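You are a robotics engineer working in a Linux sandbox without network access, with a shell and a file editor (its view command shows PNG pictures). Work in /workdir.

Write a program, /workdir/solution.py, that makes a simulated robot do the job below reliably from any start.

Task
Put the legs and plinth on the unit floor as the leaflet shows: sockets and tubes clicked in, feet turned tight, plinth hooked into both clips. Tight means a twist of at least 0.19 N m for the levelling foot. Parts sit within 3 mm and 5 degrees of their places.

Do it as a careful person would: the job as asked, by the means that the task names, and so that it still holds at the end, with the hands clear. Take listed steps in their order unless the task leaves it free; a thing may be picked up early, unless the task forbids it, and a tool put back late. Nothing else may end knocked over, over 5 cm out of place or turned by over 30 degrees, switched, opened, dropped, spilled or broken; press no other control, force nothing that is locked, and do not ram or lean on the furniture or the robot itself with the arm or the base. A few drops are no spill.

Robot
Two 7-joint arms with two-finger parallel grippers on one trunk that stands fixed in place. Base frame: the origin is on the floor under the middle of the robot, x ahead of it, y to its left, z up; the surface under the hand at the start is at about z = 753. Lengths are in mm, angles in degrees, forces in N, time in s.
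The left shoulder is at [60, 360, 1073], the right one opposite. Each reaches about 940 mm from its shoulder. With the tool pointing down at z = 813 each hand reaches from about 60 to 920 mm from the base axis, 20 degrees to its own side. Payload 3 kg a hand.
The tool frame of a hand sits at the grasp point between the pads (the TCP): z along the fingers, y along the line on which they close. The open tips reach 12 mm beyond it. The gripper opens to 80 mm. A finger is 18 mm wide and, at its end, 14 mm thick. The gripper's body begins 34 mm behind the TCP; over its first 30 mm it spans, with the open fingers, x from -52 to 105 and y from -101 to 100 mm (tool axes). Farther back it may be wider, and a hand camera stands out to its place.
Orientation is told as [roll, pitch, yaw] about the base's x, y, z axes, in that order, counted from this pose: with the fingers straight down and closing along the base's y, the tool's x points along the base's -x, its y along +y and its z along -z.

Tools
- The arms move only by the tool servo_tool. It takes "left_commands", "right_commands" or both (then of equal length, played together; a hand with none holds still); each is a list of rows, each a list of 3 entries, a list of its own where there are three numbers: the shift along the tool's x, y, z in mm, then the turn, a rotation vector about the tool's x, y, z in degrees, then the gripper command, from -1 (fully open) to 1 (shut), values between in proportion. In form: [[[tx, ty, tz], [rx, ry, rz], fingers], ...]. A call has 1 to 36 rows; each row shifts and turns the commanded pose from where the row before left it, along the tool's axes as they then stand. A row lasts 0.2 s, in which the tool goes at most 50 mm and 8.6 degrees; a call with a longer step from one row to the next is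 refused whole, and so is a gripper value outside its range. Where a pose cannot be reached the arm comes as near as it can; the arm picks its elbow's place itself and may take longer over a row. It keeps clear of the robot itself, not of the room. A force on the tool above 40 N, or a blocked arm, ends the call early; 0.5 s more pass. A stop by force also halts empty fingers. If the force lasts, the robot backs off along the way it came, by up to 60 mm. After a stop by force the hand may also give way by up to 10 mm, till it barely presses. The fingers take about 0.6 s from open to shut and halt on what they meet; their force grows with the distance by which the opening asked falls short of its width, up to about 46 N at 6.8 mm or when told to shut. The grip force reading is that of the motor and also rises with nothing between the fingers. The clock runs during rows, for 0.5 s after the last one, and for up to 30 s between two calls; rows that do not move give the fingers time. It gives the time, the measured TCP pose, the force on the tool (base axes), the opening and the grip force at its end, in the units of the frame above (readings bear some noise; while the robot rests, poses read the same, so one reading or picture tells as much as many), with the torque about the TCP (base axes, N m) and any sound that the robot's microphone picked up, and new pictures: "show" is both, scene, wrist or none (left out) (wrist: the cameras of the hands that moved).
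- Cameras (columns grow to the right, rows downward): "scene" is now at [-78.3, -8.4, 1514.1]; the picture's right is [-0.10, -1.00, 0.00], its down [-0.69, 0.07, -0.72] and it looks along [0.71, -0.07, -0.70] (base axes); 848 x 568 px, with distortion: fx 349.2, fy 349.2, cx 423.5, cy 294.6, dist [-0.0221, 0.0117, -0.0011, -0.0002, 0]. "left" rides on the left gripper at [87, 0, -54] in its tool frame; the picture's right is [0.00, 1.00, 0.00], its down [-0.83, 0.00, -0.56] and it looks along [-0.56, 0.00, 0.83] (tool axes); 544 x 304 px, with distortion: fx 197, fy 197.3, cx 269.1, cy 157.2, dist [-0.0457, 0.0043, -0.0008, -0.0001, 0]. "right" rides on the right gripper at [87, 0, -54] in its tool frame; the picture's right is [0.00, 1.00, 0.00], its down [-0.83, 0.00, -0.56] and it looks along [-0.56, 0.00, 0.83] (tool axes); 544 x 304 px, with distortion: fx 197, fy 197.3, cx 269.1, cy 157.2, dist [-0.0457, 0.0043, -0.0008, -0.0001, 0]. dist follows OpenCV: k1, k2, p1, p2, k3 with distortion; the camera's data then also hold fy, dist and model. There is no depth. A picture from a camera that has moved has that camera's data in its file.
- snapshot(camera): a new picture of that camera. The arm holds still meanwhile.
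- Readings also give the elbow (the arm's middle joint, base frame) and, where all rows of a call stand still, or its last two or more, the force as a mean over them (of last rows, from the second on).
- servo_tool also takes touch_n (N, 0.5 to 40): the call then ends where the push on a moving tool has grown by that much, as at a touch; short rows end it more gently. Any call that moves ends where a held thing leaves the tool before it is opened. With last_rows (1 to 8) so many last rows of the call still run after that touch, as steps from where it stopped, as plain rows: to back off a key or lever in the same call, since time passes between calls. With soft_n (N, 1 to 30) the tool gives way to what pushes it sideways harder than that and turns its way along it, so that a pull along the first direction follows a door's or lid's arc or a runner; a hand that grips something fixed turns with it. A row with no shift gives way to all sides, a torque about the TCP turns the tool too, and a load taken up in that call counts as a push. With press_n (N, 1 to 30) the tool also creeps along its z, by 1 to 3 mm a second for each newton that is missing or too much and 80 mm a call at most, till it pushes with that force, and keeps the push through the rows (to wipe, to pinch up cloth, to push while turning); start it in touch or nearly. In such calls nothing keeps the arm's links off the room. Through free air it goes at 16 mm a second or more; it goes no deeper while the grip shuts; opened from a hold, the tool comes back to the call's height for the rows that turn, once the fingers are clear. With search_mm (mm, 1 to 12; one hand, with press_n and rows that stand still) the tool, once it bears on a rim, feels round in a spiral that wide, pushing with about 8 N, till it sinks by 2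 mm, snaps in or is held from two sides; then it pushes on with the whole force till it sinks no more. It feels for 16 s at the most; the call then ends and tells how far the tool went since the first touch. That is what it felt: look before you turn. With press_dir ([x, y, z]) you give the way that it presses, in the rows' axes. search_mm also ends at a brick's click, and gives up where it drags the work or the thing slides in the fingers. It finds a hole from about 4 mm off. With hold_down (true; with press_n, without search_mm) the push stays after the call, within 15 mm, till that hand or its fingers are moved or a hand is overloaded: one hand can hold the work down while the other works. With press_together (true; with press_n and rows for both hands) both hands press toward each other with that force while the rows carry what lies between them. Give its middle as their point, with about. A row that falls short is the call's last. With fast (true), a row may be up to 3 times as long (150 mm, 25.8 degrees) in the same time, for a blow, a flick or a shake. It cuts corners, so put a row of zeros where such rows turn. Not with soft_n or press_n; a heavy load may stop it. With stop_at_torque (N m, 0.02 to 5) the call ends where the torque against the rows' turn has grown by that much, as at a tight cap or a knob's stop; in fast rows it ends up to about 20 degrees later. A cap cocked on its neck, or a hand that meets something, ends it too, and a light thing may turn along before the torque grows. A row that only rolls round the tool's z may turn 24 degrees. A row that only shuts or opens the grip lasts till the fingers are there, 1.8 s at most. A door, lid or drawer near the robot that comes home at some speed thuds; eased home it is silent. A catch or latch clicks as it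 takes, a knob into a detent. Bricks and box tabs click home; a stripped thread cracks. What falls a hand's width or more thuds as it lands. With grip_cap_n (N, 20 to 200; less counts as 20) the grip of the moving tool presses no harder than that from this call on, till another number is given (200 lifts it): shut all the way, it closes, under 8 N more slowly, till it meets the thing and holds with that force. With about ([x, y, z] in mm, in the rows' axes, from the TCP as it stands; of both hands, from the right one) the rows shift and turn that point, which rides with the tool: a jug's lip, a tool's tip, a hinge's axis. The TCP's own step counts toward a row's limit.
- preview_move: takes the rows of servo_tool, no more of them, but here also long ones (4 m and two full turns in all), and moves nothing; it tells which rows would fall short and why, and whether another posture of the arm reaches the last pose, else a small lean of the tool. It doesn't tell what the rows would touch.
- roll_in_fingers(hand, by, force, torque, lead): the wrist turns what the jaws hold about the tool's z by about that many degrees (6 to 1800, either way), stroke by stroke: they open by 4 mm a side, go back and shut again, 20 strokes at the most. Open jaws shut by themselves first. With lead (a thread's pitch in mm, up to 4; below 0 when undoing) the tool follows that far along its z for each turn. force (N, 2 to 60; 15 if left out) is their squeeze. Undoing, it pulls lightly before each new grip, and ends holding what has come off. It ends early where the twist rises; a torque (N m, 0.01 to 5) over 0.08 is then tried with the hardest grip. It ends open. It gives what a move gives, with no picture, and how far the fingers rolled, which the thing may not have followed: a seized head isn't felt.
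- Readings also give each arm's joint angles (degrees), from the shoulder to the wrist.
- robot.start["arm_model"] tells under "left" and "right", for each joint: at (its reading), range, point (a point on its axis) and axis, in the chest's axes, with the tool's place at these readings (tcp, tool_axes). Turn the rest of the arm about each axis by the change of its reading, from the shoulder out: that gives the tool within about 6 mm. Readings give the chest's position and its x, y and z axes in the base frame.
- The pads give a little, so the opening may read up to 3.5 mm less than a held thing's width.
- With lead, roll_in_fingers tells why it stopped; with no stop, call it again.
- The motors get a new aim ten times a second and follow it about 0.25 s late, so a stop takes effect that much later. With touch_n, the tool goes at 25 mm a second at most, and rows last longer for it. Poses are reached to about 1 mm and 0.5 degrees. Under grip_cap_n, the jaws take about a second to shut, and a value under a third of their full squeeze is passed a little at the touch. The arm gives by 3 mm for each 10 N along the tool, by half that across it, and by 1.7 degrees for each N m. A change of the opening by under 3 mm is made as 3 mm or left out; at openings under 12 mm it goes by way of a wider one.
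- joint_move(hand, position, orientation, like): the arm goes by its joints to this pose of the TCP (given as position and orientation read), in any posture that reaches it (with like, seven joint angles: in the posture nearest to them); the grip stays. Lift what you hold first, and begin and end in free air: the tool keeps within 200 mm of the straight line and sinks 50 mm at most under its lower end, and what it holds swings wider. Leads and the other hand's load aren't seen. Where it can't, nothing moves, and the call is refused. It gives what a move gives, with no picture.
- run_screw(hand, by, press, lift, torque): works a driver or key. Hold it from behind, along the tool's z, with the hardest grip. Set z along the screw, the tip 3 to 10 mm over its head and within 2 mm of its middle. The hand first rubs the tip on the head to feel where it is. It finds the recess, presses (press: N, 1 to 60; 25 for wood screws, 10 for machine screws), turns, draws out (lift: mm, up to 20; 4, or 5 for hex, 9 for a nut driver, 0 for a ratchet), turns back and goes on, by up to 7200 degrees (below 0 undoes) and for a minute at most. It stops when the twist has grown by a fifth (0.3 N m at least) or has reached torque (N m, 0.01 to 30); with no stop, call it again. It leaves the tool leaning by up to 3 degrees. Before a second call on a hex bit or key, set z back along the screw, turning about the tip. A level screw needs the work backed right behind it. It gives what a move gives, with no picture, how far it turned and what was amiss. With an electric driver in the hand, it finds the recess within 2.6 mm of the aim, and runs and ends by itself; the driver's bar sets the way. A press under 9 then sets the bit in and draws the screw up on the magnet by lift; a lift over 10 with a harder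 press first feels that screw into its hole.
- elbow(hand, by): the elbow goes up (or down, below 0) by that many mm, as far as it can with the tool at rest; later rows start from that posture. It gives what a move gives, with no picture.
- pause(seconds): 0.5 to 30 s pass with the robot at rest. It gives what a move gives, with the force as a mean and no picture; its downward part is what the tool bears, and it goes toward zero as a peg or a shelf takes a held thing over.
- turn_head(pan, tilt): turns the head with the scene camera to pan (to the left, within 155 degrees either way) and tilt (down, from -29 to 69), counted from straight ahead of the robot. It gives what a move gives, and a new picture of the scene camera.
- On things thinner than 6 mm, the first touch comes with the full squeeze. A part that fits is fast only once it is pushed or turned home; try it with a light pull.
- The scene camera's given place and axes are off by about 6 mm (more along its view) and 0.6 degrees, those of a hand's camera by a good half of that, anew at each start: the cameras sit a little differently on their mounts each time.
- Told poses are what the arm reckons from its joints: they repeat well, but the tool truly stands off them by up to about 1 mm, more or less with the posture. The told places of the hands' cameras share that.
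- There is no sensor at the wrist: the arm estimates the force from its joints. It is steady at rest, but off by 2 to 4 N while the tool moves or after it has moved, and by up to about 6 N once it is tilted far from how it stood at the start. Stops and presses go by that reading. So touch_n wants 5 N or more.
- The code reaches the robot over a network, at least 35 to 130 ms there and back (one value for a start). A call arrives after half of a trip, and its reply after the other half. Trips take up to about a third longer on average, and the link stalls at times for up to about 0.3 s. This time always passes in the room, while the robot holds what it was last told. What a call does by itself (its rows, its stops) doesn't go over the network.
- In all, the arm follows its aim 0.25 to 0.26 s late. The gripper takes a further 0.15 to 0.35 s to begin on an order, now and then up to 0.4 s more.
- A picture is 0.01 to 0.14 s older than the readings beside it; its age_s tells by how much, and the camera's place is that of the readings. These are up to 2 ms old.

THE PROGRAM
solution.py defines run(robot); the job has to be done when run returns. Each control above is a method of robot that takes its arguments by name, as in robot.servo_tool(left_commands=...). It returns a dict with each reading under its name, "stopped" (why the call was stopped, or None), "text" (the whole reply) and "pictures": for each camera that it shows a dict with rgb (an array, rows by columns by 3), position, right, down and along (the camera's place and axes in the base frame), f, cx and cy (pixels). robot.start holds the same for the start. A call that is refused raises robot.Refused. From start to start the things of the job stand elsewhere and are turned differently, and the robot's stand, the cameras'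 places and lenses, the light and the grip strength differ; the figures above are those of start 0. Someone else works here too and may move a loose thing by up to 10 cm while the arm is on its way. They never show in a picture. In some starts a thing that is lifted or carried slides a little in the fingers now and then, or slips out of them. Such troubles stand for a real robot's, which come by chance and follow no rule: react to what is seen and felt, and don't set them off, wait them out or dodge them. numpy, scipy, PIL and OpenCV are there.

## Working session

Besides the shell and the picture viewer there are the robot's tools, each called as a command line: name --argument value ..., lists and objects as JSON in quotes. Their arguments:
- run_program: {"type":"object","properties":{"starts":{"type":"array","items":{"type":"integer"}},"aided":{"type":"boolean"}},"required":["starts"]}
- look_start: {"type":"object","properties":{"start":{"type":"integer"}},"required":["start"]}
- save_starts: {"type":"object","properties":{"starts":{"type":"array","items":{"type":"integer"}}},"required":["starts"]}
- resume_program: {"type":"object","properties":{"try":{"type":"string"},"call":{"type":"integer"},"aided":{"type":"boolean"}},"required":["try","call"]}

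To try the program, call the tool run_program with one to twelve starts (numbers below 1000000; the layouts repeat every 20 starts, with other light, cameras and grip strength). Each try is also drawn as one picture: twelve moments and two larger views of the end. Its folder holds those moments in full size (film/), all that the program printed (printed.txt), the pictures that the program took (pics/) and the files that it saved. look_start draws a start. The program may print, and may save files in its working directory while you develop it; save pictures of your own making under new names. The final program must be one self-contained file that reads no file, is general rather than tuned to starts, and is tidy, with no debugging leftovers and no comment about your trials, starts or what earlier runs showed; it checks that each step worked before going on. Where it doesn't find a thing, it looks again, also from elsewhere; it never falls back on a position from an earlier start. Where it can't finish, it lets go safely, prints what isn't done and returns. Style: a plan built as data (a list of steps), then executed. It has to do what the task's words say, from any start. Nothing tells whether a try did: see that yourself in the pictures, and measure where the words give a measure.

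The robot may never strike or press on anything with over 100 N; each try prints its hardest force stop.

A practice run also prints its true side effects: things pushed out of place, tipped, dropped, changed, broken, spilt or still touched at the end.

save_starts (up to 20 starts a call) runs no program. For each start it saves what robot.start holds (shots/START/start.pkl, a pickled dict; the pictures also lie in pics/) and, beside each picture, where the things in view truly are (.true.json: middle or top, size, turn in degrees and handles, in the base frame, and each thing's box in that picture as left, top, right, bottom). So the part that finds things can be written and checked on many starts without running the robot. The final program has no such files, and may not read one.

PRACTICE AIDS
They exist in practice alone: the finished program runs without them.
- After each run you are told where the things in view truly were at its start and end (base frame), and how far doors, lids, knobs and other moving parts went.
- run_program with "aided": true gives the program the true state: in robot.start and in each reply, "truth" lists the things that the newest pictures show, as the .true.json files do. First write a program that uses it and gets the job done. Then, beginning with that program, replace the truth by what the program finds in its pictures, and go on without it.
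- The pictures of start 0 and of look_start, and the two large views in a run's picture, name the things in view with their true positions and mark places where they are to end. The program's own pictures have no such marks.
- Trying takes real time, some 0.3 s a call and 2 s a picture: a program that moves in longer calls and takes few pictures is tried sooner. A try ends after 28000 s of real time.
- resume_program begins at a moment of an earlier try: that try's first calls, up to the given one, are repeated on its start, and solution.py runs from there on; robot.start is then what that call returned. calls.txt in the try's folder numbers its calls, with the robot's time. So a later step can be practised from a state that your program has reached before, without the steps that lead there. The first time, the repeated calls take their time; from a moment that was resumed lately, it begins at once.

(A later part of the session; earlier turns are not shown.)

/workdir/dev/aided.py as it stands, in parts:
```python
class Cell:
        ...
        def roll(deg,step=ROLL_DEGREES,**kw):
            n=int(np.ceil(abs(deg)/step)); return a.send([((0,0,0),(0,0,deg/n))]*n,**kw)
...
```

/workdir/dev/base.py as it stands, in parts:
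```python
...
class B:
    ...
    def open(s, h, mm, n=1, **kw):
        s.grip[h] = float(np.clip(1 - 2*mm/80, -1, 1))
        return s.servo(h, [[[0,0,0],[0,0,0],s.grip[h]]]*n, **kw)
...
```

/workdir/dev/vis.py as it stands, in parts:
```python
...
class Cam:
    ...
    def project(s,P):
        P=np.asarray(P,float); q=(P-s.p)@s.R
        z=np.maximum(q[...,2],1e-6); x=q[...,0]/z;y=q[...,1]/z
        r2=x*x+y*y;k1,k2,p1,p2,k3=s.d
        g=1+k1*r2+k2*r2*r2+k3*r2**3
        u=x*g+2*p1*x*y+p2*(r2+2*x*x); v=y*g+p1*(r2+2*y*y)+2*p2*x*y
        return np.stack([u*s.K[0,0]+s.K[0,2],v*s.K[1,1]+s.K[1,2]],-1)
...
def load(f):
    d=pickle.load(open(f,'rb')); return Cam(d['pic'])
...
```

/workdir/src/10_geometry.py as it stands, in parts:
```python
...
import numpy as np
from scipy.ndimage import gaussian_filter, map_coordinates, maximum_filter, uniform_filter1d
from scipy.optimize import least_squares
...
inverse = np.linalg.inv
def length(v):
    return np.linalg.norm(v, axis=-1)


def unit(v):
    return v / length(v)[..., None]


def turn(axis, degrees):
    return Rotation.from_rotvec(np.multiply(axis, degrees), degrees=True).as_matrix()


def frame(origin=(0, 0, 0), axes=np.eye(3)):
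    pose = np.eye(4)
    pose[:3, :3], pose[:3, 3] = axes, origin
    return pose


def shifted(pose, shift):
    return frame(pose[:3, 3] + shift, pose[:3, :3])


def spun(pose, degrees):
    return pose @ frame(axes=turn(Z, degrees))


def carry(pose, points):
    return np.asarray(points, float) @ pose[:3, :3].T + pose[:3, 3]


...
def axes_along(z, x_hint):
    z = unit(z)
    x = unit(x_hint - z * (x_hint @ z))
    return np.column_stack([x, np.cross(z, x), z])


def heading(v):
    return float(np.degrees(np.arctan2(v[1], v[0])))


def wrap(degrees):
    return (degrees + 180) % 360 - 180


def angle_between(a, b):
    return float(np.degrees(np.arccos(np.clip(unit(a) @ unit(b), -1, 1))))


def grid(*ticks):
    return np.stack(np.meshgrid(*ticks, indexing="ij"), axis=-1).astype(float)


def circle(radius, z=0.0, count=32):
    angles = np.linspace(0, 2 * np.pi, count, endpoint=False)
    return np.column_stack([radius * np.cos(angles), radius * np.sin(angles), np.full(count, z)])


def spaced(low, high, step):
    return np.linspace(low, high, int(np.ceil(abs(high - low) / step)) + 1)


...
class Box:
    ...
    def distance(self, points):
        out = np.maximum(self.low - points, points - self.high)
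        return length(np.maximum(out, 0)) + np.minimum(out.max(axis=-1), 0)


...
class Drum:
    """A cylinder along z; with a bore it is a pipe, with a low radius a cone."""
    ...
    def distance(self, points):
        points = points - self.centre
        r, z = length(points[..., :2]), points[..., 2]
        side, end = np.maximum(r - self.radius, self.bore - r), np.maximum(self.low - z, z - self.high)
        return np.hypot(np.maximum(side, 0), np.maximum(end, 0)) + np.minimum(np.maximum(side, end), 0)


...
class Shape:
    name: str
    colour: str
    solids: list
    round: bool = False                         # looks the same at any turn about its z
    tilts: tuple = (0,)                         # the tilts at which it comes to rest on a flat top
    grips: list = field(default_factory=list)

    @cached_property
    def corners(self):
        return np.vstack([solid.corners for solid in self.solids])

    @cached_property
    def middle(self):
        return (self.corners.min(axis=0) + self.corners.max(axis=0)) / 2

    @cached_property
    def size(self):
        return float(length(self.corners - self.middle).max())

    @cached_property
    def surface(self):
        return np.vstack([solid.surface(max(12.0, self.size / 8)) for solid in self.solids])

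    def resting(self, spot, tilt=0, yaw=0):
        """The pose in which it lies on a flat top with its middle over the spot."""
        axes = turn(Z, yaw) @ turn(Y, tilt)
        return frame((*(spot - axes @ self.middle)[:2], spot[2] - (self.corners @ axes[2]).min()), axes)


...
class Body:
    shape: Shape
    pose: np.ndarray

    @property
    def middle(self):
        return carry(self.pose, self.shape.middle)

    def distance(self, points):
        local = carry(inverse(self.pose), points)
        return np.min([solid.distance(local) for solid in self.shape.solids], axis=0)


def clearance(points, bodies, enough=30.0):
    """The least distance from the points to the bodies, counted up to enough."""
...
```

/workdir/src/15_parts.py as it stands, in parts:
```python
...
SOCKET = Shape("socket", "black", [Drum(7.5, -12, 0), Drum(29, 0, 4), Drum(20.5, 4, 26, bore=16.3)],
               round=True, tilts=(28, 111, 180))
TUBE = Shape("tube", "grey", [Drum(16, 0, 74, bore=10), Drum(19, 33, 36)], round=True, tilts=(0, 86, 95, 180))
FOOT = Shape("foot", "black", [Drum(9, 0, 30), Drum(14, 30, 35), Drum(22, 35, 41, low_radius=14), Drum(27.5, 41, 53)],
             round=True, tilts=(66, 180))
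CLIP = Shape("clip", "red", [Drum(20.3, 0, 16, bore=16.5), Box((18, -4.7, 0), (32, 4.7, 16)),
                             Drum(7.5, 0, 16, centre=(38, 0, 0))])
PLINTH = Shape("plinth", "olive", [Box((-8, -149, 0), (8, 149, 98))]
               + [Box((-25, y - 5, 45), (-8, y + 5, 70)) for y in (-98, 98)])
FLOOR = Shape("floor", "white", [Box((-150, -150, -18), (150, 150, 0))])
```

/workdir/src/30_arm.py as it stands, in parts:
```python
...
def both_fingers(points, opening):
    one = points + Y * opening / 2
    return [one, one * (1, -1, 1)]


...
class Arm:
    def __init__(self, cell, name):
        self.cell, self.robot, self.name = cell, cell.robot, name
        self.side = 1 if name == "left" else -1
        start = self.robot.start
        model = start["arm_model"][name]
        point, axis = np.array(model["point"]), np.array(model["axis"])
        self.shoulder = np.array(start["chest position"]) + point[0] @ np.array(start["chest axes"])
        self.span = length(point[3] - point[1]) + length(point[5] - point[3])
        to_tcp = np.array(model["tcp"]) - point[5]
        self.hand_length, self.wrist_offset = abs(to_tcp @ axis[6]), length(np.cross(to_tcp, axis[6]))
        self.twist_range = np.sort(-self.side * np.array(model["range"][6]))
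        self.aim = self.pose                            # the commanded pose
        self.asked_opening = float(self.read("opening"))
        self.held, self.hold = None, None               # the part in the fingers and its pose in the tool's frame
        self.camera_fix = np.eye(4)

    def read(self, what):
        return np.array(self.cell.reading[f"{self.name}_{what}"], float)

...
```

View /workdir/pics/m1.png

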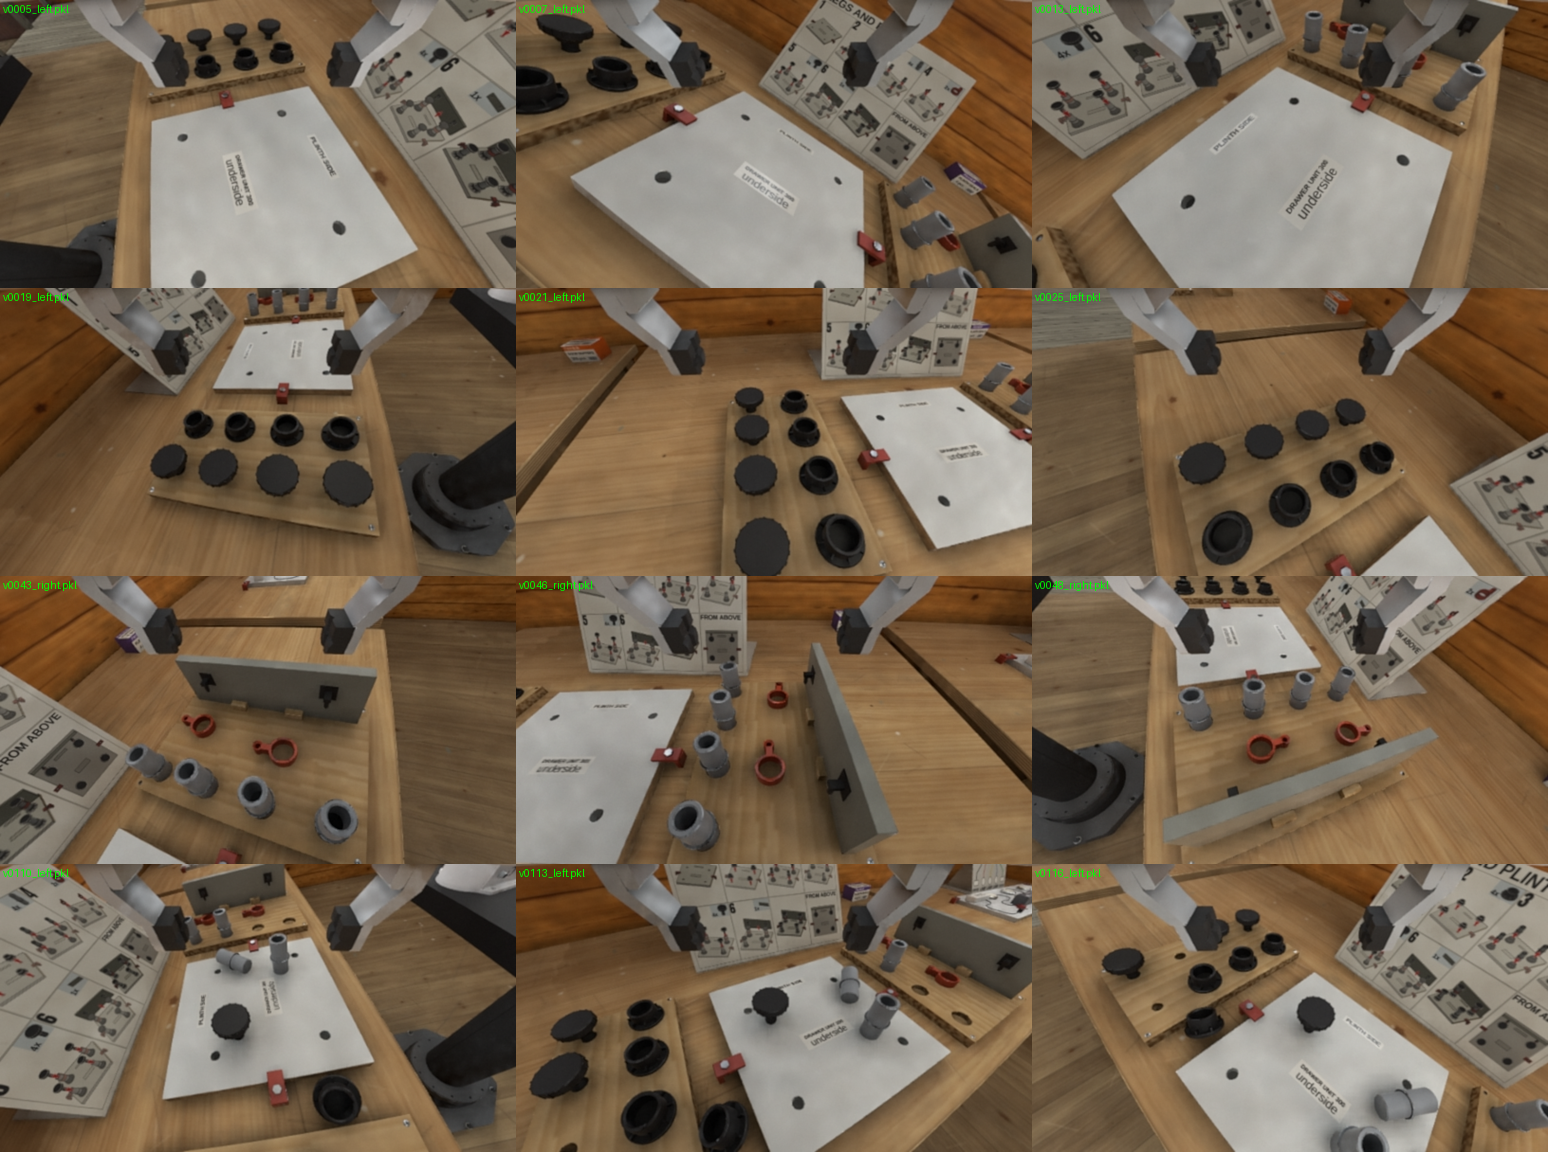

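```bash
cd /workdir; cat > dev/data.py <<'E'
import sys,glob,pickle,re,numpy as np,cv2
def build(*files):
    g={'__name__':'sol'}; import types
    m=types.ModuleType('sol'); sys.modules['sol']=m
    for f in files: exec(compile(open('/workdir/'+f).read(),f,'exec'),m.__dict__)
    return m
def shots(run,cam=None):
    out=[]
    for f in sorted(glob.glob(f'/workdir/runs/{run}/v*_*.pkl')):
        if cam and not f.endswith(cam+'.pkl'): continue
        d=pickle.load(open(f,'rb')); d['n']=int(f.split('/v')[-1][:4]); out.append(d)
    return out
def save(name,im): cv2.imwrite('/workdir/pics/'+name+'.png',im[...,::-1] if im.ndim==3 else im)
def hcat(ims):
    h=max(i.shape[0] for i in ims); return np.hstack([np.pad(i,((0,h-i.shape[0]),(0,3),(0,0))) for i in ims])
def vcat(ims):
    w=max(i.shape[1] for i in ims); return np.vstack([np.pad(i,((0,3),(0,w-i.shape[1]),(0,0))) for i in ims])
def tile(ims,n): return vcat([hcat(ims[k:k+n]) for k in range(0,len(ims),n)])
np.set_printoptions(precision=2,suppress=True,linewidth=170)
E
cd dev; cat > t.py <<'E'
from data import *
from vis import Cam
def px(c,P):
    uv=c.project(np.array(P,float)); ok=(uv[:,0]>5)&(uv[:,0]<c.rgb.shape[1]-5)&(uv[:,1]>5)&(uv[:,1]<200)
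    g=cv2.GaussianBlur(c.rgb.astype(np.float32),(0,0),0.8)
    return g[uv[ok,1].astype(int),uv[ok,0].astype(int)]
rng=np.random.default_rng(0)
def box(lo,hi,n=300): return rng.uniform(lo,hi,(n,3))
for s in (7,12,13,15,17,18):
    for cam in('left','right'):
        S=shots(f'013_start{s}',cam); C=[Cam(d['pic']) for d in S[:9]]
        Ws=np.array([np.median(px(c,box((590,-190,758),(850,70,758))),0) for c in C[:6]]); W=np.median(Ws,0)
        print(s,cam,'W',W.round(),'per view',Ws.mean(1).round(), 'noise',np.std(C[2].rgb[60:90,250:290,1]-cv2.blur(C[2].rgb[...,1].astype(float),(3,3))[60:90,250:290]).round(1))
        def st(n,P,cs):
            v=np.vstack([px(c,P) for c in cs])/W; m=v.mean(1); 
            print('    %-6s v'%n,np.percentile(m,[5,50,95]),'r-g',np.percentile((v[:,0]-v[:,1])/(m+.05),[5,50,95]),'r-b',np.percentile((v[:,0]-v[:,2])/(m+.05),[5,50,95]))
        if s in(12,17,18):
          if cam=='left':
            st('foot',np.vstack([box((x-12,280,790),(x+12,304,796)) for x in(600,685,770,855)]),C[6:]); st('bench',box((600,360,740),(850,450,740)),C[6:]); st('floor',box((590,-190,758),(850,70,758)),C[:6])
          else:
            st('tube',np.vstack([box((x-7,-307,770),(x+7,-293,795)) for x in(600,685,770,855)]),C[6:]); st('plinth',box((660,-460,790),(790,-455,845)),C[6:7]); st('tray',box((560,-350,758),(880,-330,758)),C[7:8])
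            st('leaf',box((1000,-150,800),(1001,-50,850)),C[1:5])
            v=np.vstack([c.rgb.reshape(-1,3) for c in C[6:]])/W; m=v.mean(1); k=(v[:,0]-v[:,1])/(m+.05); h,_=np.histogram(k,np.arange(0,1.5,.1)); print('    r-g hist',h//100)
E
python3 t.py
```

```text
7 left W [197. 186. 180.] per view [186. 192. 181. 175. 189. 192.] noise 1.5
7 right W [191. 178. 170.] per view [194. 177. 183. 171. 195. 172.] noise 0.5
12 left W [175. 173. 166.] per view [171. 163. 183. 161. 172. 172.] noise 1.1
    foot   v [0.21 0.24 0.26] r-g [0.01 0.02 0.04] r-b [-0.02  0.    0.03]
    bench  v [0.51 0.58 0.66] r-g [0.24 0.26 0.29] r-b [0.51 0.55 0.58]
    floor  v [0.89 1.   1.09] r-g [-0.01  0.    0.01] r-b [-0.01 -0.    0.01]
12 right W [173. 172. 167.] per view [163. 174. 187. 174. 161. 167.] noise 0.6
    tube   v [0.23 0.43 0.55] r-g [-0.02  0.03  0.06] r-b [-0.06  0.02  0.09]
    plinth v [0.34 0.36 0.36] r-g [0.06 0.07 0.08] r-b [0.16 0.17 0.19]
    tray   v [0.41 0.57 0.64] r-g [0.22 0.24 0.26] r-b [0.49 0.53 0.57]
    leaf   v [0.28 0.72 0.85] r-g [0.   0.03 0.12] r-b [0.03 0.08 0.2 ]
    r-g hist [1278  373 2076  466   36  276  183   19    6    4    3    2    1    0]
13 left W [203. 192. 176.] per view [198. 192. 186. 184. 194. 189.] noise 1.2
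13 right W [194. 189. 181.] per view [188. 188. 194. 176. 193. 182.] noise 1.4
15 left W [216. 207. 202.] per view [200. 228. 194. 199. 237. 217.] noise 1.7
15 right W [187. 186. 181.] per view [184. 187. 180. 172. 193. 186.] noise 1.5
17 left W [180. 174. 168.] per view [178. 186. 163. 167. 170. 181.] noise 0.7
    foot   v [0.18 0.26 0.34] r-g [0.   0.03 0.06] r-b [-0.02  0.01  0.04]
    bench  v [0.58 0.67 0.74] r-g [0.23 0.25 0.28] r-b [0.5  0.53 0.58]
    floor  v [0.87 0.99 1.12] r-g [-0.    0.    0.01] r-b [-0.01  0.    0.01]
17 right W [191. 186. 180.] per view [188. 199. 166. 169. 197. 184.] noise 3.3
    tube   v [0.12 0.39 0.63] r-g [-0.03  0.04  0.09] r-b [-0.07  0.06  0.13]
    plinth v [0.31 0.34 0.36] r-g [0.05 0.07 0.09] r-b [0.14 0.17 0.2 ]
    tray   v [0.48 0.6  0.73] r-g [0.2  0.24 0.28] r-b [0.46 0.51 0.56]
    leaf   v [0.32 0.72 0.96] r-g [0.   0.02 0.13] r-b [0.04 0.07 0.19]
    r-g hist [1110  636 2011  320   52  302  123   21    9    5    3    1    0    0]
18 left W [193. 207. 214.] per view [193. 200. 215. 216. 202. 208.] noise 1.5
    foot   v [0.23 0.25 0.28] r-g [-0.01  0.01  0.03] r-b [-0.06 -0.02  0.03]
    bench  v [0.52 0.6  0.68] r-g [0.23 0.25 0.28] r-b [0.49 0.53 0.57]
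    floor  v [0.88 1.   1.08] r-g [-0.01 -0.    0.01] r-b [-0.02 -0.    0.02]
18 right W [175. 181. 183.] per view [176. 175. 167. 184. 198. 184.] noise 1.3
    tube   v [0.07 0.47 0.59] r-g [-0.03  0.03  0.05] r-b [-0.08  0.01  0.06]
    plinth v [0.36 0.38 0.4 ] r-g [0.04 0.06 0.07] r-b [0.13 0.15 0.17]
    tray   v [0.37 0.56 0.64] r-g [0.22 0.25 0.65] r-b [0.48 0.54 0.81]
    leaf   v [0.29 0.79 0.89] r-g [-0.    0.04  0.05] r-b [0.01 0.09 0.12]
    r-g hist [1444  374 1959  426   41  221  144   19    7    4    3    1    0    0]
```

```bash
cd /workdir; cat > src/20_vision.py <<'E'

# ---------------------------------------------------------------------------- seeing

FOUND = 0.45                    # the least share of an outline that has to lie on edges of the picture


def ramp(values, zero, one):
    return np.clip((values - zero) / (one - zero), 0, 1)


class Camera:
    """What has been learnt about a camera: how it shows white, and how it sits off its told place."""

    def __init__(self):
        self.white, self.fix = None, np.eye(4)


class View:
    def __init__(self, picture, camera, fingers=()):
        self.camera = camera
        self.matrix = np.array([[picture["f"], 0, picture["cx"]], [0, picture.get("fy", picture["f"]), picture["cy"]],
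                                [0, 0, 1]])
        axes = np.column_stack([picture["right"], picture["down"], picture["along"]])
        self.told = frame(picture["position"], Rotation.from_matrix(axes).as_matrix())
        self.rgb = cv2.undistort(picture["rgb"].astype(np.float32), self.matrix, np.array(picture.get("dist", [0.0] * 5)))
        self.blind = np.full(self.rgb.shape[:2], np.inf, np.float32)
        for corners in fingers:
            self.paint(self.blind, corners, 0)
        self.blind = cv2.erode(self.blind, np.ones((3, 3)))

    @property
    def pose(self):
        return self.told @ self.camera.fix

    def project(self, points, pose=None):
        """Columns and rows of points, and their depths."""
        pose = self.pose if pose is None else pose
        scaled = (points - pose[:3, 3]) @ (pose[:3, :3] @ self.matrix.T)
        depth = np.maximum(scaled[..., 2], 5.0)
        return scaled[..., :2] / depth[..., None], scaled[..., 2]

    def paint(self, image, corners, value):
        pixels, depth = self.project(corners)
        if depth.min() > 5:
            hull = cv2.convexHull(np.round(pixels).astype(np.int32))
            mask = cv2.fillConvexPoly(np.zeros(image.shape, np.uint8), hull, 1)
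            np.minimum(image, value, out=image, where=mask > 0)

    def likeness(self, colour):
        """For each pixel, from 0 to 1: how much it looks like that colour."""
        rgb = cv2.GaussianBlur(self.rgb, (0, 0), 0.7) / self.camera.white
        light = rgb.mean(axis=2)
        red, warm = (rgb[..., 0] - rgb[..., 1]) / (light + 0.05), (rgb[..., 0] - rgb[..., 2]) / (light + 0.05)
        plain = ramp(warm, 0.42, 0.25)
        if colour == "red":
            return ramp(red, 0.35, 0.65) * ramp(warm / np.maximum(red, 0.1), 1.6, 1.35)
        darkest, brightest = {"black": (-1, 0.38), "grey": (0.17, 0.72), "dark": (-1, 0.72), "olive": (0.17, 0.75),
                              "white": (0.6, 9), "paper": (0.25, 9)}[colour]
        return plain * ramp(light, darkest - 0.07, darkest + 0.07) * ramp(light, brightest + 0.08, brightest - 0.08)


def sample(image, pixels, outside=0.0):
    return map_coordinates(image, [pixels[..., 1], pixels[..., 0]], order=1, cval=outside)


class Sight:
    """A view made ready to look for things of one colour among the other, known ones."""

    def __init__(self, view, colour, others):
        self.view, self.likeness = view, view.likeness(colour)
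        self.cover = np.minimum(view.blind, 1e4)        # for each pixel, the depth beyond which nothing is seen
        for body in others:
            for solid in body.shape.solids:
                corners = carry(body.pose, solid.corners)
                depth = view.project(corners.mean(axis=0))[1] - 6
                view.paint(self.cover, corners, 0 if body.shape.colour == colour else depth)
        self.cover = cv2.erode(self.cover, np.ones((5, 5)))

    def shows(self, points):
        pixels, depth = self.view.project(points)
        return pixels, (depth > 5) & (depth < sample(self.cover, pixels.round()))

    def outline(self, body):
        """Points of a body on its outline, and the outward directions there."""
        points, outward, hulls = [], [], []
        for solid in body.shape.solids:
            corners = carry(body.pose, solid.corners)
            pixels = self.view.project(corners)[0]
            first = cv2.convexHull(pixels.astype(np.float32), returnPoints=False).ravel()
            second = np.roll(first, -1)
            sides = pixels[second] - pixels[first]
            normals, ends = unit(sides + 1e-9)[:, ::-1] * (1, -1), np.cumsum(length(sides))
            stations = np.linspace(0, ends[-1], int(np.clip(ends[-1] / 3, 8, 70)), endpoint=False)
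            side = np.searchsorted(ends, stations, side="right")
            back = ((ends[side] - stations) / length(sides)[side])[:, None]
            points.append(back * corners[first[side]] + (1 - back) * corners[second[side]])
            outward.append(normals[side])
            hulls.append((normals, (normals * pixels[first]).sum(axis=1)))
        points, outward = np.vstack(points), np.vstack(outward)
        beside = self.view.project(points)[0] + 1.5 * outward
        keep = np.all([(beside @ normals.T - offsets).max(axis=1) > 0 for normals, offsets in hulls], axis=0)
        keep &= points[:, 2] > body.ground - 1.5
        return points[keep], outward[keep]

    def contrasts(self, body, shifts, blur):
        """For each shift of the body: the summed step in likeness across its outline, and how much of that shows."""
        points, outward = self.outline(body)
        pixels, shown = self.shows(points + shifts[:, None])
        across = outward * max(1.5, blur * self.view.matrix[0, 0] / length(body.middle - self.view.pose[:3, 3]))
        step = sum(sample(self.likeness, pixels - k * across) - sample(self.likeness, pixels + k * across)
                   for k in (0.5, 1.5)) / 2
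        return (step * shown).sum(axis=1), shown.sum(axis=1) + 0.15 * len(points) + 1

    def edges(self, body, reach):
        """The outline's points that show, their outward directions, the edges that lie nearest, their strengths."""
        points, outward = self.outline(body)
        pixels, shown = self.shows(points)
        points, outward, pixels = points[shown], outward[shown], pixels[shown]
        offsets = np.arange(-reach - 3, reach + 3.01, 0.5)
        line = pixels[:, None] + outward[:, None] * offsets[:, None]
        colours = np.stack([sample(self.view.rgb[..., c], line, np.nan) / self.view.camera.white[c] for c in range(3)], -1)
        slope = np.nan_to_num(length(colours[:, 2:] - colours[:, :-2]))[:, 5:-5]
        likeness = sample(self.likeness, line)
        fitting = likeness[:, 2:-10] * (1 - 0.75 * likeness[:, 10:-2])
        offsets = offsets[6:-6]
        best = np.argmax(slope * fitting * (1 - 0.5 * (offsets / reach) ** 2), axis=1)
        near = np.abs(offsets - offsets[best, None]) <= 1.5
        weights = near * np.maximum(slope - 0.6 * np.take_along_axis(slope, best[:, None], 1), 0) + 1e-9
        found = (weights * offsets).sum(axis=1) / weights.sum(axis=1)
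        strength = ramp(np.take_along_axis(slope * fitting, best[:, None], 1)[:, 0], 0.005, 0.03)
        return points, outward, pixels + outward * found[:, None], strength


def shift_onto(body, sights, shifts, blur):
    """Moves the body by that one of the shifts which suits the pictures best, and tells how well."""
    summed, shown = np.sum([sight.contrasts(body, shifts, blur) for sight in sights], axis=0)
    best = np.argmax(summed / shown)
    body.pose = shifted(body.pose, shifts[best])
    return summed[best] / shown[best]


def fit(body, sights, freedom, axes=np.eye(3)):
    """Draws the body onto the edges in the pictures, and tells the share of its outline that then lies on them.

    Its freedom is how far it may be off, along and about the given axes."""
    start, pivot, freedom = body.pose, body.middle, np.array(freedom, float)

    def motion(amounts):
        move = amounts * freedom
        return frame(pivot + axes @ move[:3], turn(axes @ move[3:], 1)) @ frame(-pivot)

    def misses(amounts, marks, since):
        step = motion(amounts) @ inverse(motion(since))
        return np.concatenate([((sight.view.project(carry(step, points))[0] - edge) * outward).sum(axis=1)
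                               for sight, (points, outward, edge, _) in zip(sights, marks)])

    amounts = np.zeros(6)
    for reach in (6, 4, 3, 2):
        marks, since = [sight.edges(body, reach) for sight in sights], amounts
        strength = np.concatenate([mark[3] for mark in marks])
        amounts = least_squares(lambda a: np.r_[strength * np.arcsinh(misses(a, marks, since) / (0.25 * reach)) / 2, a],
                                amounts, method="lm", ftol=1e-3).x
        body.pose = motion(amounts) @ start
    return float((strength * ramp(np.abs(misses(amounts, marks, since)), 1.8, 0.8)).sum() / (len(strength) + 10))


def likely_spots(sights, area, heights, size):
    """Places in the area where the sought colour shows from all sides, the clearest first."""
    step = size / 8
    points = grid(spaced(area[0][0], area[1][0], step), spaced(area[0][1], area[1][1], step), heights)
    total, count = 0, 0
    for sight in sights:
        pixels, shown = sight.shows(points)
        total, count = total + shown * sample(sight.likeness, pixels), count + shown
    share = gaussian_filter(total / np.maximum(count, min(2, len(sights))), (3, 3, 0)).max(axis=2)
    peaks = (share == maximum_filter(share, 7)) & (share > 0.25)
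    return points[peaks][np.argsort(-share[peaks]), 0, :2]


def best_match(guesses, sights, spread, freedom):
    """Of some guesses at one thing, the one that suits the pictures best, and how well."""
    ticks = np.linspace(-spread, spread, 9)
    shifts = grid(ticks, ticks, [0]).reshape(-1, 3)
    guesses = sorted(guesses, key=lambda guess: -shift_onto(guess, sights, shifts, spread / 6))[:12]
    scores = [shift_onto(guess, sights, shifts / 4, spread / 16) for guess in guesses]
    ranked = [guesses[k] for k in np.argsort(scores)[::-1][:4] if scores[k] > max(0.3, max(scores) - 0.2)]
    fitted = [(fit(guess, sights, freedom), shift_onto(guess, sights, np.zeros((1, 3)), 0), guess) for guess in ranked]
    on_edges, contrast, body = max(fitted, key=lambda f: f[0] + f[1], default=(0, 0, None))
    return body, min(on_edges, contrast + 0.1)

E
python3 - <<'E'
import re
p='/workdir/src/10_geometry.py'; s=open(p).read()
s=s.replace("""    pose: np.ndarray

    @property
    def middle""","""    pose: np.ndarray
    ground: float = -np.inf                     # the height of the top that it stands on or in

    @property
    def middle""")
s=s.replace("map_coordinates, maximum_filter, uniform_filter1d","map_coordinates, maximum_filter")
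open(p,'w').write(s)
p='/workdir/src/15_parts.py'; s=open(p).read()
s=s.replace('[Box((-8, -149, 0), (8, 149, 98))]\n','[Box((-8, y, 0), (8, y + 74.5, 98)) for y in (-149, -74.5, 0, 74.5)]\n')
s+='''HOLE = Shape("hole", "dark", [Drum(8, -0.1, 0)], round=True)
HOLES = {"near left": (-100, 98, 0), "near right": (-100, -98, 0), "far left": (72, 98, 0), "far right": (72, -98, 0)}
'''
open(p,'w').write(s)
E
cat >> dev/data.py <<'E'
def mkview(m,d,cam):
    r=d['reading']; h=d['cam']; F=()
    if h!='scene':
        P=m.frame(r[h+'_position'],m.Rotation.from_euler('xyz',r[h+'_orientation'],degrees=True).as_matrix()@m.FINGERS_DOWN)
        F=[m.carry(P,f) for c in m.FINGER_PIECES for f in m.both_fingers(c,r[h+'_opening'])]
    v=m.View(d['pic'],cam,F)
    if h!='scene': v.tool=P
    return v
def draw(m,sight,bodies,k=1,crop=None,flip=True,gamma=.75):
    v=sight.view; im=(255*np.clip(v.rgb/v.camera.white*.85,0,1)**gamma).astype(np.uint8)
    im[sight.cover<=0]=im[sight.cover<=0]*[1,.8,1]
    im=cv2.resize(im,None,fx=k,fy=k,interpolation=cv2.INTER_CUBIC)
    for b in bodies:
        P,n=sight.outline(b); uv,sh=sight.shows(P)
        for p,s in zip(uv,sh):
            if abs(p).max()<3000: cv2.circle(im,tuple(np.round((p+.5)*k-.5).astype(int).tolist()),1 if k>2 else 0,(0,255,0) if s else (0,0,255),-1)
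    if crop:
        c=(v.project(bodies[0].middle)[0]*k).astype(int); im=np.pad(im,((crop,crop),(crop,crop),(0,0))); c=np.clip(c,0,[im.shape[1]-2*crop,im.shape[0]-2*crop]); im=im[c[1]:c[1]+2*crop,c[0]:c[0]+2*crop]
    return np.ascontiguousarray(im[::-1,::-1] if flip else im)
E
sed -i 's/^FINGER = np.vstack.*/&\nFINGER_PIECES = [PAD.corners, np.vstack([Box((-9, 6, -6), (9, 16, 12)).corners, Box((-11, 10, -40), (11, 40, -22)).corners])]/' src/30_arm.py
cd dev; cat > t.py <<'E'
from data import *
import time
m=build('src/10_geometry.py','src/15_parts.py','src/20_vision.py','src/30_arm.py'); globals().update({k:v for k,v in m.__dict__.items() if k[0]!='_'})
def white(views,floor):
    P=carry(floor.pose,grid(spaced(-120,120,20),spaced(-120,120,20),[0]).reshape(-1,3))
    return np.nanmedian(np.vstack([np.stack([sample(v.rgb[...,c],v.project(P)[0],np.nan) for c in range(3)],-1) for v in views]),axis=0)
def calibrate(views,floor,cam):
    sights=[Sight(v,'dark',[]) for v in views]; holes=np.array(list(HOLES.values()),float)
    def dark(pose): return sum(sample(gaussian_filter(s.likeness,2),s.view.project(carry(pose,holes))[0]).sum() for s in sights)
    pose=max((spun(floor.pose,a) for a in (0,90,180,270)),key=dark)
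    marks=[]
    for s in sights:
        for h in holes:
            b,q=best_match([Body(HOLE,pose@frame(h))],[s],8,(3,3,0,0,0,0))
            if q>FOUND: marks.append((s.view,h,s.view.project(b.pose[:3,3])[0]))
    def unpack(x): return frame(x[:3],turn(x[3:6],1)), spun(shifted(pose,x[6:9]),x[9])
    def res(x):
        fix,fl=unpack(x)
        return np.r_[np.concatenate([np.arcsinh((v.project(carry(fl,h),v.told@fix)[0]-uv)/0.4) for v,h,uv in marks]),x[:3]/3,x[3:6]/0.4]
    r=least_squares(res,np.zeros(10)); cam.fix,fl=unpack(r.x)
    print('   cal',len(marks),'fix',r.x[:6],'floor',fl[:3,3],round(heading(fl[:3,0]),2),'rms',np.sinh(r.fun[:-6]).std().round(2)*.4,'sd',np.sqrt(np.diag(np.linalg.inv(r.jac.T@r.jac)))[[0,1,2,6,7,8]])
    return fl
if __name__=='__main__':
  out={}
  for s in (7,12,13,15,17,18):
    t=time.time(); run=f'013_start{s}'
    cam=Camera(); v=mkview(m,shots(run,'scene')[0],cam)
    px=v.rgb.reshape(-1,3); lo=px.min(1); cam.white=np.median(px[lo>np.percentile(lo,95)],0)
    S=[Sight(v,'white',[])]; best=[]
    for p in likely_spots(S,((400,-500),(1000,500)),[753],FLOOR.size)[:3]:
        best.append(best_match([Body(FLOOR,frame((*p,753),turn(Z,a))) for a in range(-45,45,8)],S,80,(20,20,3,0,0,5)))
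    floor,q=max(best,key=lambda b:b[1]); print(s,cam.white,white([v],floor),'floor',floor.pose[:3,3],heading(floor.pose[:3,0]),[round(b[1],2) for b in best])
    for h in('left','right'):
        cam=Camera(); V=[mkview(m,d,cam) for d in shots(run,h)[:6]]; cam.white=white(V,floor)
        f,q=best_match([Body(FLOOR,floor.pose)],[Sight(v,'white',[]) for v in V],30,(10,10,10,0,0,3)); print('  ',h,f.pose[:3,3],round(heading(f.pose[:3,0]),2),round(q,2))
        fl=calibrate(V,f,cam); out[s,h]=(cam.white,cam.fix)
    print('   t',time.time()-t)
  pickle.dump(out,open('cams.pkl','wb'))
E
cp t.py tcal.py; python3 tcal.py
```

```text
7 [243.08 230.93 225.89] [227.4  216.76 210.17] floor [733.86 -64.18 754.22] -0.21439033524278828 [0.62]Traceback (most recent call last):
  File "/workdir/dev/tcal.py", line 35, in <module>
    f,q=best_match([Body(FLOOR,floor.pose)],[Sight(v,'white',[]) for v in V],30,(10,10,10,0,0,3)); print('  ',h,f.pose[:3,3],round(heading(f.pose[:3,0]),2),round(q,2))
                                                                                                                ^^^^^^
AttributeError: 'NoneType' object has no attribute 'pose'
```

```bash
cd /workdir/dev; cat > t.py <<'E'
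from tcal import *
run='013_start7'; floor=Body(FLOOR,frame((733.86,-64.18,754.22)))
cam=Camera(); V=[mkview(m,d,cam) for d in shots(run,'left')[:6]]; cam.white=white(V,floor); print(cam.white)
S=[Sight(v,'white',[]) for v in V]
print([s.contrasts(floor,np.zeros((1,3)),5) for s in S])
save('m1',tile([draw(m,s,[floor]) for s in S[:2]]+[np.repeat((255*s.likeness[::-1,::-1,None]).astype(np.uint8),3,2) for s in S[:2]],2))
E
python3 t.py
```

```text
[196.01 185.35 179.87]
[(array([18.48], dtype=float32), array([62.5])), (array([22.48], dtype=float32), array([63.5])), (array([25.28], dtype=float32), array([73.5])), (array([16.96], dtype=float32), array([61.5])), (array([14.61], dtype=float32), array([53.5])), (array([12.4], dtype=float32), array([63.5]))]
```

View /workdir/pics/m1.png

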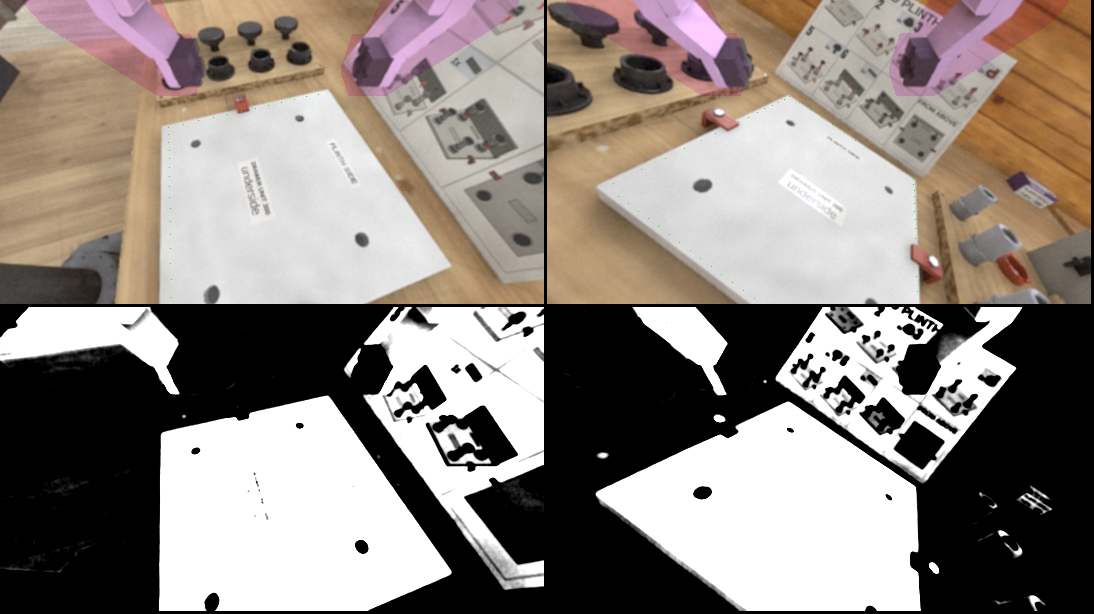

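```bash
cd /workdir; cat >> src/15_parts.py <<'E'
HOLE_PATTERN = Shape("holes", "dark", [Drum(8, -0.1, 0, centre=place) for place in HOLES.values()])
E
cd dev; python3 - <<'E'
s=open('tcal.py').read()
a=s.index("    def dark(pose)"); b=s.index("    marks=[]")
s=s[:a]+"""    ticks=spaced(-36,36,4); G=[Body(HOLE_PATTERN,spun(floor.pose,a)) for a in (0,90,180,270)]
    sc=[shift_onto(b,sights,grid(ticks,ticks,[-6,0,6]).reshape(-1,3),5) for b in G]; pose=G[np.argmax(sc)].pose; print('   ',np.array(sc),pose[:3,3])
"""+s[b:]
s=s.replace("[s],8,(3,3","[s],10,(3,3")
a=s.index("        f,q=best_match([Body(FLOOR,floor.pose)]"); b=s.index("        fl=calibrate")
s=s[:a]+s[b:].replace("calibrate(V,f,","calibrate(V,floor,")
open('tcal.py','w').write(s)
E
python3 tcal.py
```

```text
7 [243.08 230.93 225.89] [227.4  216.76 210.17] floor [733.86 -64.18 754.22] -0.21439033524278828 [0.62]
    [0.56 0.14 0.32 0.15] [717.86 -60.18 760.22]
   cal 16 fix [ 2.23 -0.42 -2.07 -0.07  0.21  0.15] floor [720.47 -60.59 758.4 ] -0.17 rms 0.252 sd [0.86 0.79 0.43 0.15 0.15 0.55]
    [0.43 0.12 0.23 0.12] [717.86 -56.18 760.22]
   cal 18 fix [-3.15 -1.81  2.07  0.02 -0.4  -0.11] floor [719.41 -59.13 758.34] 0.09 rms 0.196 sd [0.77 0.66 0.42 0.14 0.13 0.47]
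   t 1.1726329326629639
12 [207.77 208.66 199.31] [187.07 188.42 178.16] floor [739.96 -53.17 752.18] 0.5791992797689323 [0.62]
    [0.66 0.18 0.06 0.19] [719.96 -61.17 758.18]
   cal 15 fix [-0.67  1.81 -2.13  0.03 -0.12  0.09] floor [719.   -60.38 758.87] -0.19 rms 0.136 sd [0.84 0.73 0.41 0.15 0.14 0.54]
    [0.34 0.1  0.11 0.09] [723.96 -57.17 758.18]
   cal 17 fix [-4.69 -3.1  -0.9   0.1  -0.05 -0.07] floor [721.42 -60.2  757.24] -0.26 rms 0.16000000000000003 sd [0.79 0.66 0.41 0.13 0.13 0.48]
   t 1.1995768547058105
13 [236.71 224.72 214.81] [228.77 218.51 207.86] floor [731.06 -65.12 752.72] 0.004475064540847007 [0.61]
    [0.37 0.1  0.25 0.1 ] [715.06 -61.12 758.72]
   cal 16 fix [ 4.52  0.56 -4.84  0.12  0.22  0.06] floor [719.15 -59.32 757.63] 0.08 rms 0.17200000000000001 sd [0.87 0.75 0.41 0.15 0.15 0.54]
    [0.6  0.19 0.5  0.18] [719.06 -61.12 758.72]
   cal 19 fix [ 1.61  0.63  0.61  0.12  0.3  -0.05] floor [719.4  -61.17 757.27] -0.12 rms 0.17200000000000001 sd [0.77 0.66 0.41 0.13 0.13 0.47]
   t 1.1935317516326904
15 [185.44 177.15 170.67] [178.49 171.43 162.42] floor [748.41 -54.19 752.22] -0.32478999160369804 [0.61]
    [0.58 0.15 0.06 0.15] [720.41 -58.19 752.22]
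   cal 15 fix [-3.78  1.83 -1.9  -0.12  0.15  0.14] floor [720.05 -58.83 758.47] 0.1 rms 0.132 sd [0.84 0.76 0.42 0.14 0.14 0.55]
    [0.57 0.16 0.04 0.15] [716.41 -62.19 758.22]
   cal 18 fix [-3.48  0.39 -0.93 -0.07 -0.02  0.07] floor [719.24 -62.03 757.92] -0.12 rms 0.21200000000000002 sd [0.78 0.67 0.41 0.14 0.13 0.47]
   t 1.2184598445892334
17 [254.93 238.4  225.  ] [254.63 234.42 219.26] floor [752.07 -66.97 753.93] 0.2153046514572229 [0.64]
    [0.58 0.18 0.06 0.19] [720.07 -58.97 759.93]
   cal 15 fix [ 0.21 -1.2  -4.51  0.03  0.14 -0.22] floor [719.63 -59.89 758.31] -0.13 rms 0.2 sd [0.87 0.79 0.45 0.16 0.14 0.56]
    [0.43 0.13 0.06 0.12] [720.07 -58.97 747.93]
   cal 16 fix [-0.97  5.39  2.15 -0.24  0.27  0.  ] floor [721.3  -59.66 757.31] 0.1 rms 0.144 sd [0.82 0.76 0.42 0.14 0.13 0.51]
   t 1.2230761051177979
18 [207.41 206.   206.06] [201.5  202.39 200.61] floor [746.89 -42.59 753.81] -0.014515887870780906 [0.63]
    [0.65 0.18 0.05 0.19] [722.89 -58.59 759.81]
   cal 15 fix [-3.03 -1.15  3.54  0.19  0.24  0.16] floor [720.55 -60.16 757.41] 0.05 rms 0.21200000000000002 sd [0.84 0.75 0.42 0.16 0.14 0.55]
    [0.63 0.17 0.06 0.15] [718.89 -58.59 759.81]
   cal 18 fix [-2.39 -2.87  1.64 -0.19 -0.05  0.34] floor [721.   -59.07 758.21] 0.18 rms 0.17600000000000002 sd [0.77 0.64 0.42 0.13 0.12 0.48]
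   t 1.1499202251434326
```

```bash
cd /workdir; python3 - <<'E'
p='/workdir/src/10_geometry.py'; s=open(p).read()
s=s.replace("""    grips: list = field(default_factory=list)
""","""    sunk: float = 0.0                           # how deep it stands in its tray
    grips: list = field(default_factory=list)
    dark_marks: tuple = ()                      # points, and the way they face, that tell it from itself flipped
    flip: np.ndarray = None
""")
open(p,'w').write(s)
p='/workdir/src/15_parts.py'; s=open(p).read()
s=s.replace("tilts=(28, 111, 180))","tilts=(29, 111, 180), sunk=12)")
s=s.replace("round=True, tilts=(0, 86, 95, 180))","round=True, tilts=(0, 85), sunk=10,\n             dark_marks=[((0, 0, 74), Z)], flip=frame((0, 0, 74), turn(X, 180)))")
s=s.replace("tilts=(66, 180))","tilts=(0, 66, 180), sunk=15)")
s=s.replace("for y in (-98, 98)])","for y in (-98, 98)],\n               dark_marks=[((-10, y, 66), -X) for y in (-98, 98)], flip=frame(axes=turn(Z, 180)))")
s+='LEAFLET = Shape("leaflet", "paper", [Box((0, y, z), (3, y + 140, z + 99)) for y in (-210, -70, 70) for z in (0, 99, 198)], tilts=(27,))\n'
open(p,'w').write(s)
E
cat >> src/20_vision.py <<'E'

def right_way_round(body, sights):
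    """Flips a body whose outline is nearly the same both ways, where its dark marks say so."""
    def evidence(pose):
        total = 0.0
        for sight in sights:
            light = sight.view.rgb.mean(axis=2)
            points, outward = sight.outline(body)
            pixels, shown = sight.shows(points)
            for point, facing in body.shape.dark_marks:
                mark = carry(pose, point)
                pixel, seen = sight.shows(mark[None])
                squareness = (pose[:3, :3] @ facing) @ unit(sight.view.pose[:3, 3] - mark)
                if seen[0] and squareness > 0.25 and shown.any():
                    own = np.median(sample(light, (pixels - 2.5 * outward)[shown]))
                    total += squareness * (0.75 - sample(light, pixel)[0] / own)
        return total

    if body.shape.dark_marks:
        body.pose = max(body.pose, body.pose @ body.shape.flip, key=evidence)


def straighten(body):
    """Makes a body that was seen all but upright quite so."""
    if angle_between(body.pose[:3, 2], Z) < 5:
        middle, axes = body.middle, axes_along(Z, body.pose[:3, 0])
        body.pose = frame(middle - axes @ body.shape.middle, axes)


def ways_to_lie(shape, spot, levels):
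    """The poses that a loose thing may have at a spot: in its tray, or at rest on a top of one of the levels."""
    ways = [Body(shape, shape.resting((*spot, levels[0] - shape.sunk)), levels[0])] if shape.sunk else []
    for level, tilt in itertools.product(levels, shape.tilts):
        yaws = [0] if shape.round and tilt % 180 == 0 else range(0, 360, 10 if shape.size > 100 else 24)
        ways += [Body(shape, shape.resting((*spot, level), tilt, yaw), level) for yaw in yaws]
    return ways


def find(shapes, views, known, area, levels):
    """The things of these shapes, all of one colour, that the views show in an area; the surest first."""
    sights = [Sight(view, shapes[0].colour, known) for view in views]
    size, found = shapes[0].size, []
    heights = np.add.outer(levels, np.ptp(shapes[0].corners[:, 2]) * np.array([0.3, 0.7])).ravel()
    for spot in likely_spots(sights, area, heights, size)[:14]:
        if all(body.distance(np.array([*spot, body.middle[2]])) > 5 for _, body in found):
            guesses = [guess for shape in shapes for guess in ways_to_lie(shape, spot, levels)]
            body, quality = best_match(guesses, sights, 0.55 * size, (5, 5, 3, 4, 4, 10))
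            if quality > FOUND:
                found.append((quality, body))
    bodies = []
    for quality, body in sorted(found, key=lambda entry: -entry[0]):
        if clearance(carry(body.pose, body.shape.surface), bodies) > -4:
            right_way_round(body, sights)
            straighten(body)
            body.quality = quality
            bodies.append(body)
    return bodies

E
cd dev; cat > tfind.py <<'E'
from tcal import *
cams=pickle.load(open('cams.pkl','rb'))
NAME={'socket':'leg socket','tube':'leg tube','foot':'levelling foot','clip':'plinth clip','plinth':'plinth board','leaflet':'leaflet'}
def camof(s,h):
    c=Camera(); c.white,c.fix=cams[s,h]; return c
def rep(b,truth):
    T=[t for t in truth if t['name']==NAME[b.shape.name]]
    t=min(T,key=lambda t:length(t['centre']-b.middle))
    return f"{b.shape.name} {b.middle.round(1)} err {(b.middle-t['centre']).round(1)} tilt {angle_between(b.pose[:3,2],Z):.0f}/{t['tilt']}"+('' if b.shape.round else f" yaw {wrap(heading(b.pose[:3,0])-t['yaw']-90):.1f}")+f" q {getattr(b,'quality',0):.2f}"
if __name__=='__main__':
  ims=[]
  for s in map(int,sys.argv[1:]):
    run=f'013_start{s}'; truth=shots(run,'scene')[0]['truth']; known=[]
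    for h,area,groups in(('left',((520,100),(930,450)),[[SOCKET,FOOT]]),('right',((520,-600),(930,-200)),[[PLINTH],[TUBE],[CLIP]])):
        cam=camof(s,h); V=[mkview(m,d,cam) for d in shots(run,h)[6:9]]
        for g in groups:
            t=time.time(); B=find(g,V,known,area,[758,740]); known+=B
            print(s,h,len(B),f'{time.time()-t:.1f}s'); [print('    ',rep(b,truth)) for b in B]
        ims+=[draw(m,Sight(v,'red',[]),known,2) for v in V[:1]]
  save('m1',tile(ims[:2],1))
E
python3 tfind.py 12 17
```

```text
12 left 8 4.1s
     foot [599.9 291.9 769.9] err [-0.1 -0.1  0.9] tilt 0/0 q 0.67
     socket [599.1 202.3 767.3] err [-0.9  0.3  2.3] tilt 0/0 q 0.66
     foot [683.3 291.7 770.1] err [-1.7 -0.3  1.1] tilt 0/0 q 0.66
     foot [768.6 291.6 770.2] err [-1.4 -0.4  1.2] tilt 0/0 q 0.63
     socket [684.  202.  767.1] err [-1.   0.   2.1] tilt 0/0 q 0.62
     socket [854.5 201.5 765. ] err [-0.5 -0.5 -0. ] tilt 9/0 q 0.60
     foot [853.7 291.2 770. ] err [-1.3 -0.8  1. ] tilt 0/0 q 0.55
     socket [769.1 201.6 766.6] err [-0.9 -0.4  1.6] tilt 0/0 q 0.51
12 right 1 1.6s
     plinth [ 726.2 -452.1  805.8] err [ 1.2 -1.1 -1.2] tilt 0/0 yaw -0.2 q 0.57
12 right 4 1.5s
     tube [ 687.1 -300.2  784.4] err [ 2.1 -0.2 -0.6] tilt 0/0 q 0.67
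     tube [ 601.8 -299.5  782.9] err [ 1.8  0.5 -2.1] tilt 0/0 q 0.66
     tube [ 772.3 -300.6  783.3] err [ 2.3 -0.6 -1.7] tilt 0/0 q 0.64
     tube [ 857.7 -300.5  783.8] err [ 2.7 -0.5 -1.2] tilt 0/0 q 0.61
12 right 2 0.6s
     clip [ 836.9 -393.   762.6] err [ 0.9 -1.  -3.4] tilt 0/0 yaw 0.1 q 0.72
     clip [ 690.1 -375.6  759.5] err [ 2.1 -0.6 -6.5] tilt 8/0 yaw 0.7 q 0.61
17 left 7 3.8s
     socket [599.3 202.1 766.1] err [-0.7  0.1  1.1] tilt 0/0 q 0.74
     socket [684.4 202.1 766. ] err [-0.6  0.1  1. ] tilt 0/0 q 0.67
     socket [769.7 201.8 765.3] err [-0.3 -0.2  0.3] tilt 0/0 q 0.61
     foot [683.6 291.9 769.4] err [-1.4 -0.1  0.4] tilt 0/0 q 0.60
     foot [600.3 292.4 769.2] err [0.3 0.4 0.2] tilt 0/0 q 0.60
     foot [768.9 291.8 769.3] err [-1.1 -0.2  0.3] tilt 0/0 q 0.58
     socket [855.1 201.4 764.8] err [ 0.1 -0.6 -0.2] tilt 0/0 q 0.52
17 right 1 1.6s
     plinth [ 726.7 -451.4  805.9] err [ 1.7 -0.4 -1.1] tilt 0/0 yaw 0.0 q 0.60
17 right 4 1.7s
     tube [ 857.1 -299.4  783.9] err [ 2.1  0.6 -1.1] tilt 0/0 q 0.66
     tube [ 771.8 -299.7  783.5] err [ 1.8  0.3 -1.5] tilt 0/0 q 0.65
     tube [ 686.6 -299.6  784.2] err [ 1.6  0.4 -0.8] tilt 0/0 q 0.60
     tube [ 601.5 -299.6  784.2] err [ 1.5  0.4 -0.8] tilt 0/0 q 0.54
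17 right 2 0.5s
     clip [ 805.5 -369.8  764.1] err [ 1.5  0.2 -1.9] tilt 0/0 yaw 0.5 q 0.72
     clip [ 681.4 -375.9  761.3] err [ 3.4  0.1 -4.7] tilt 0/0 yaw -0.4 q 0.67
```

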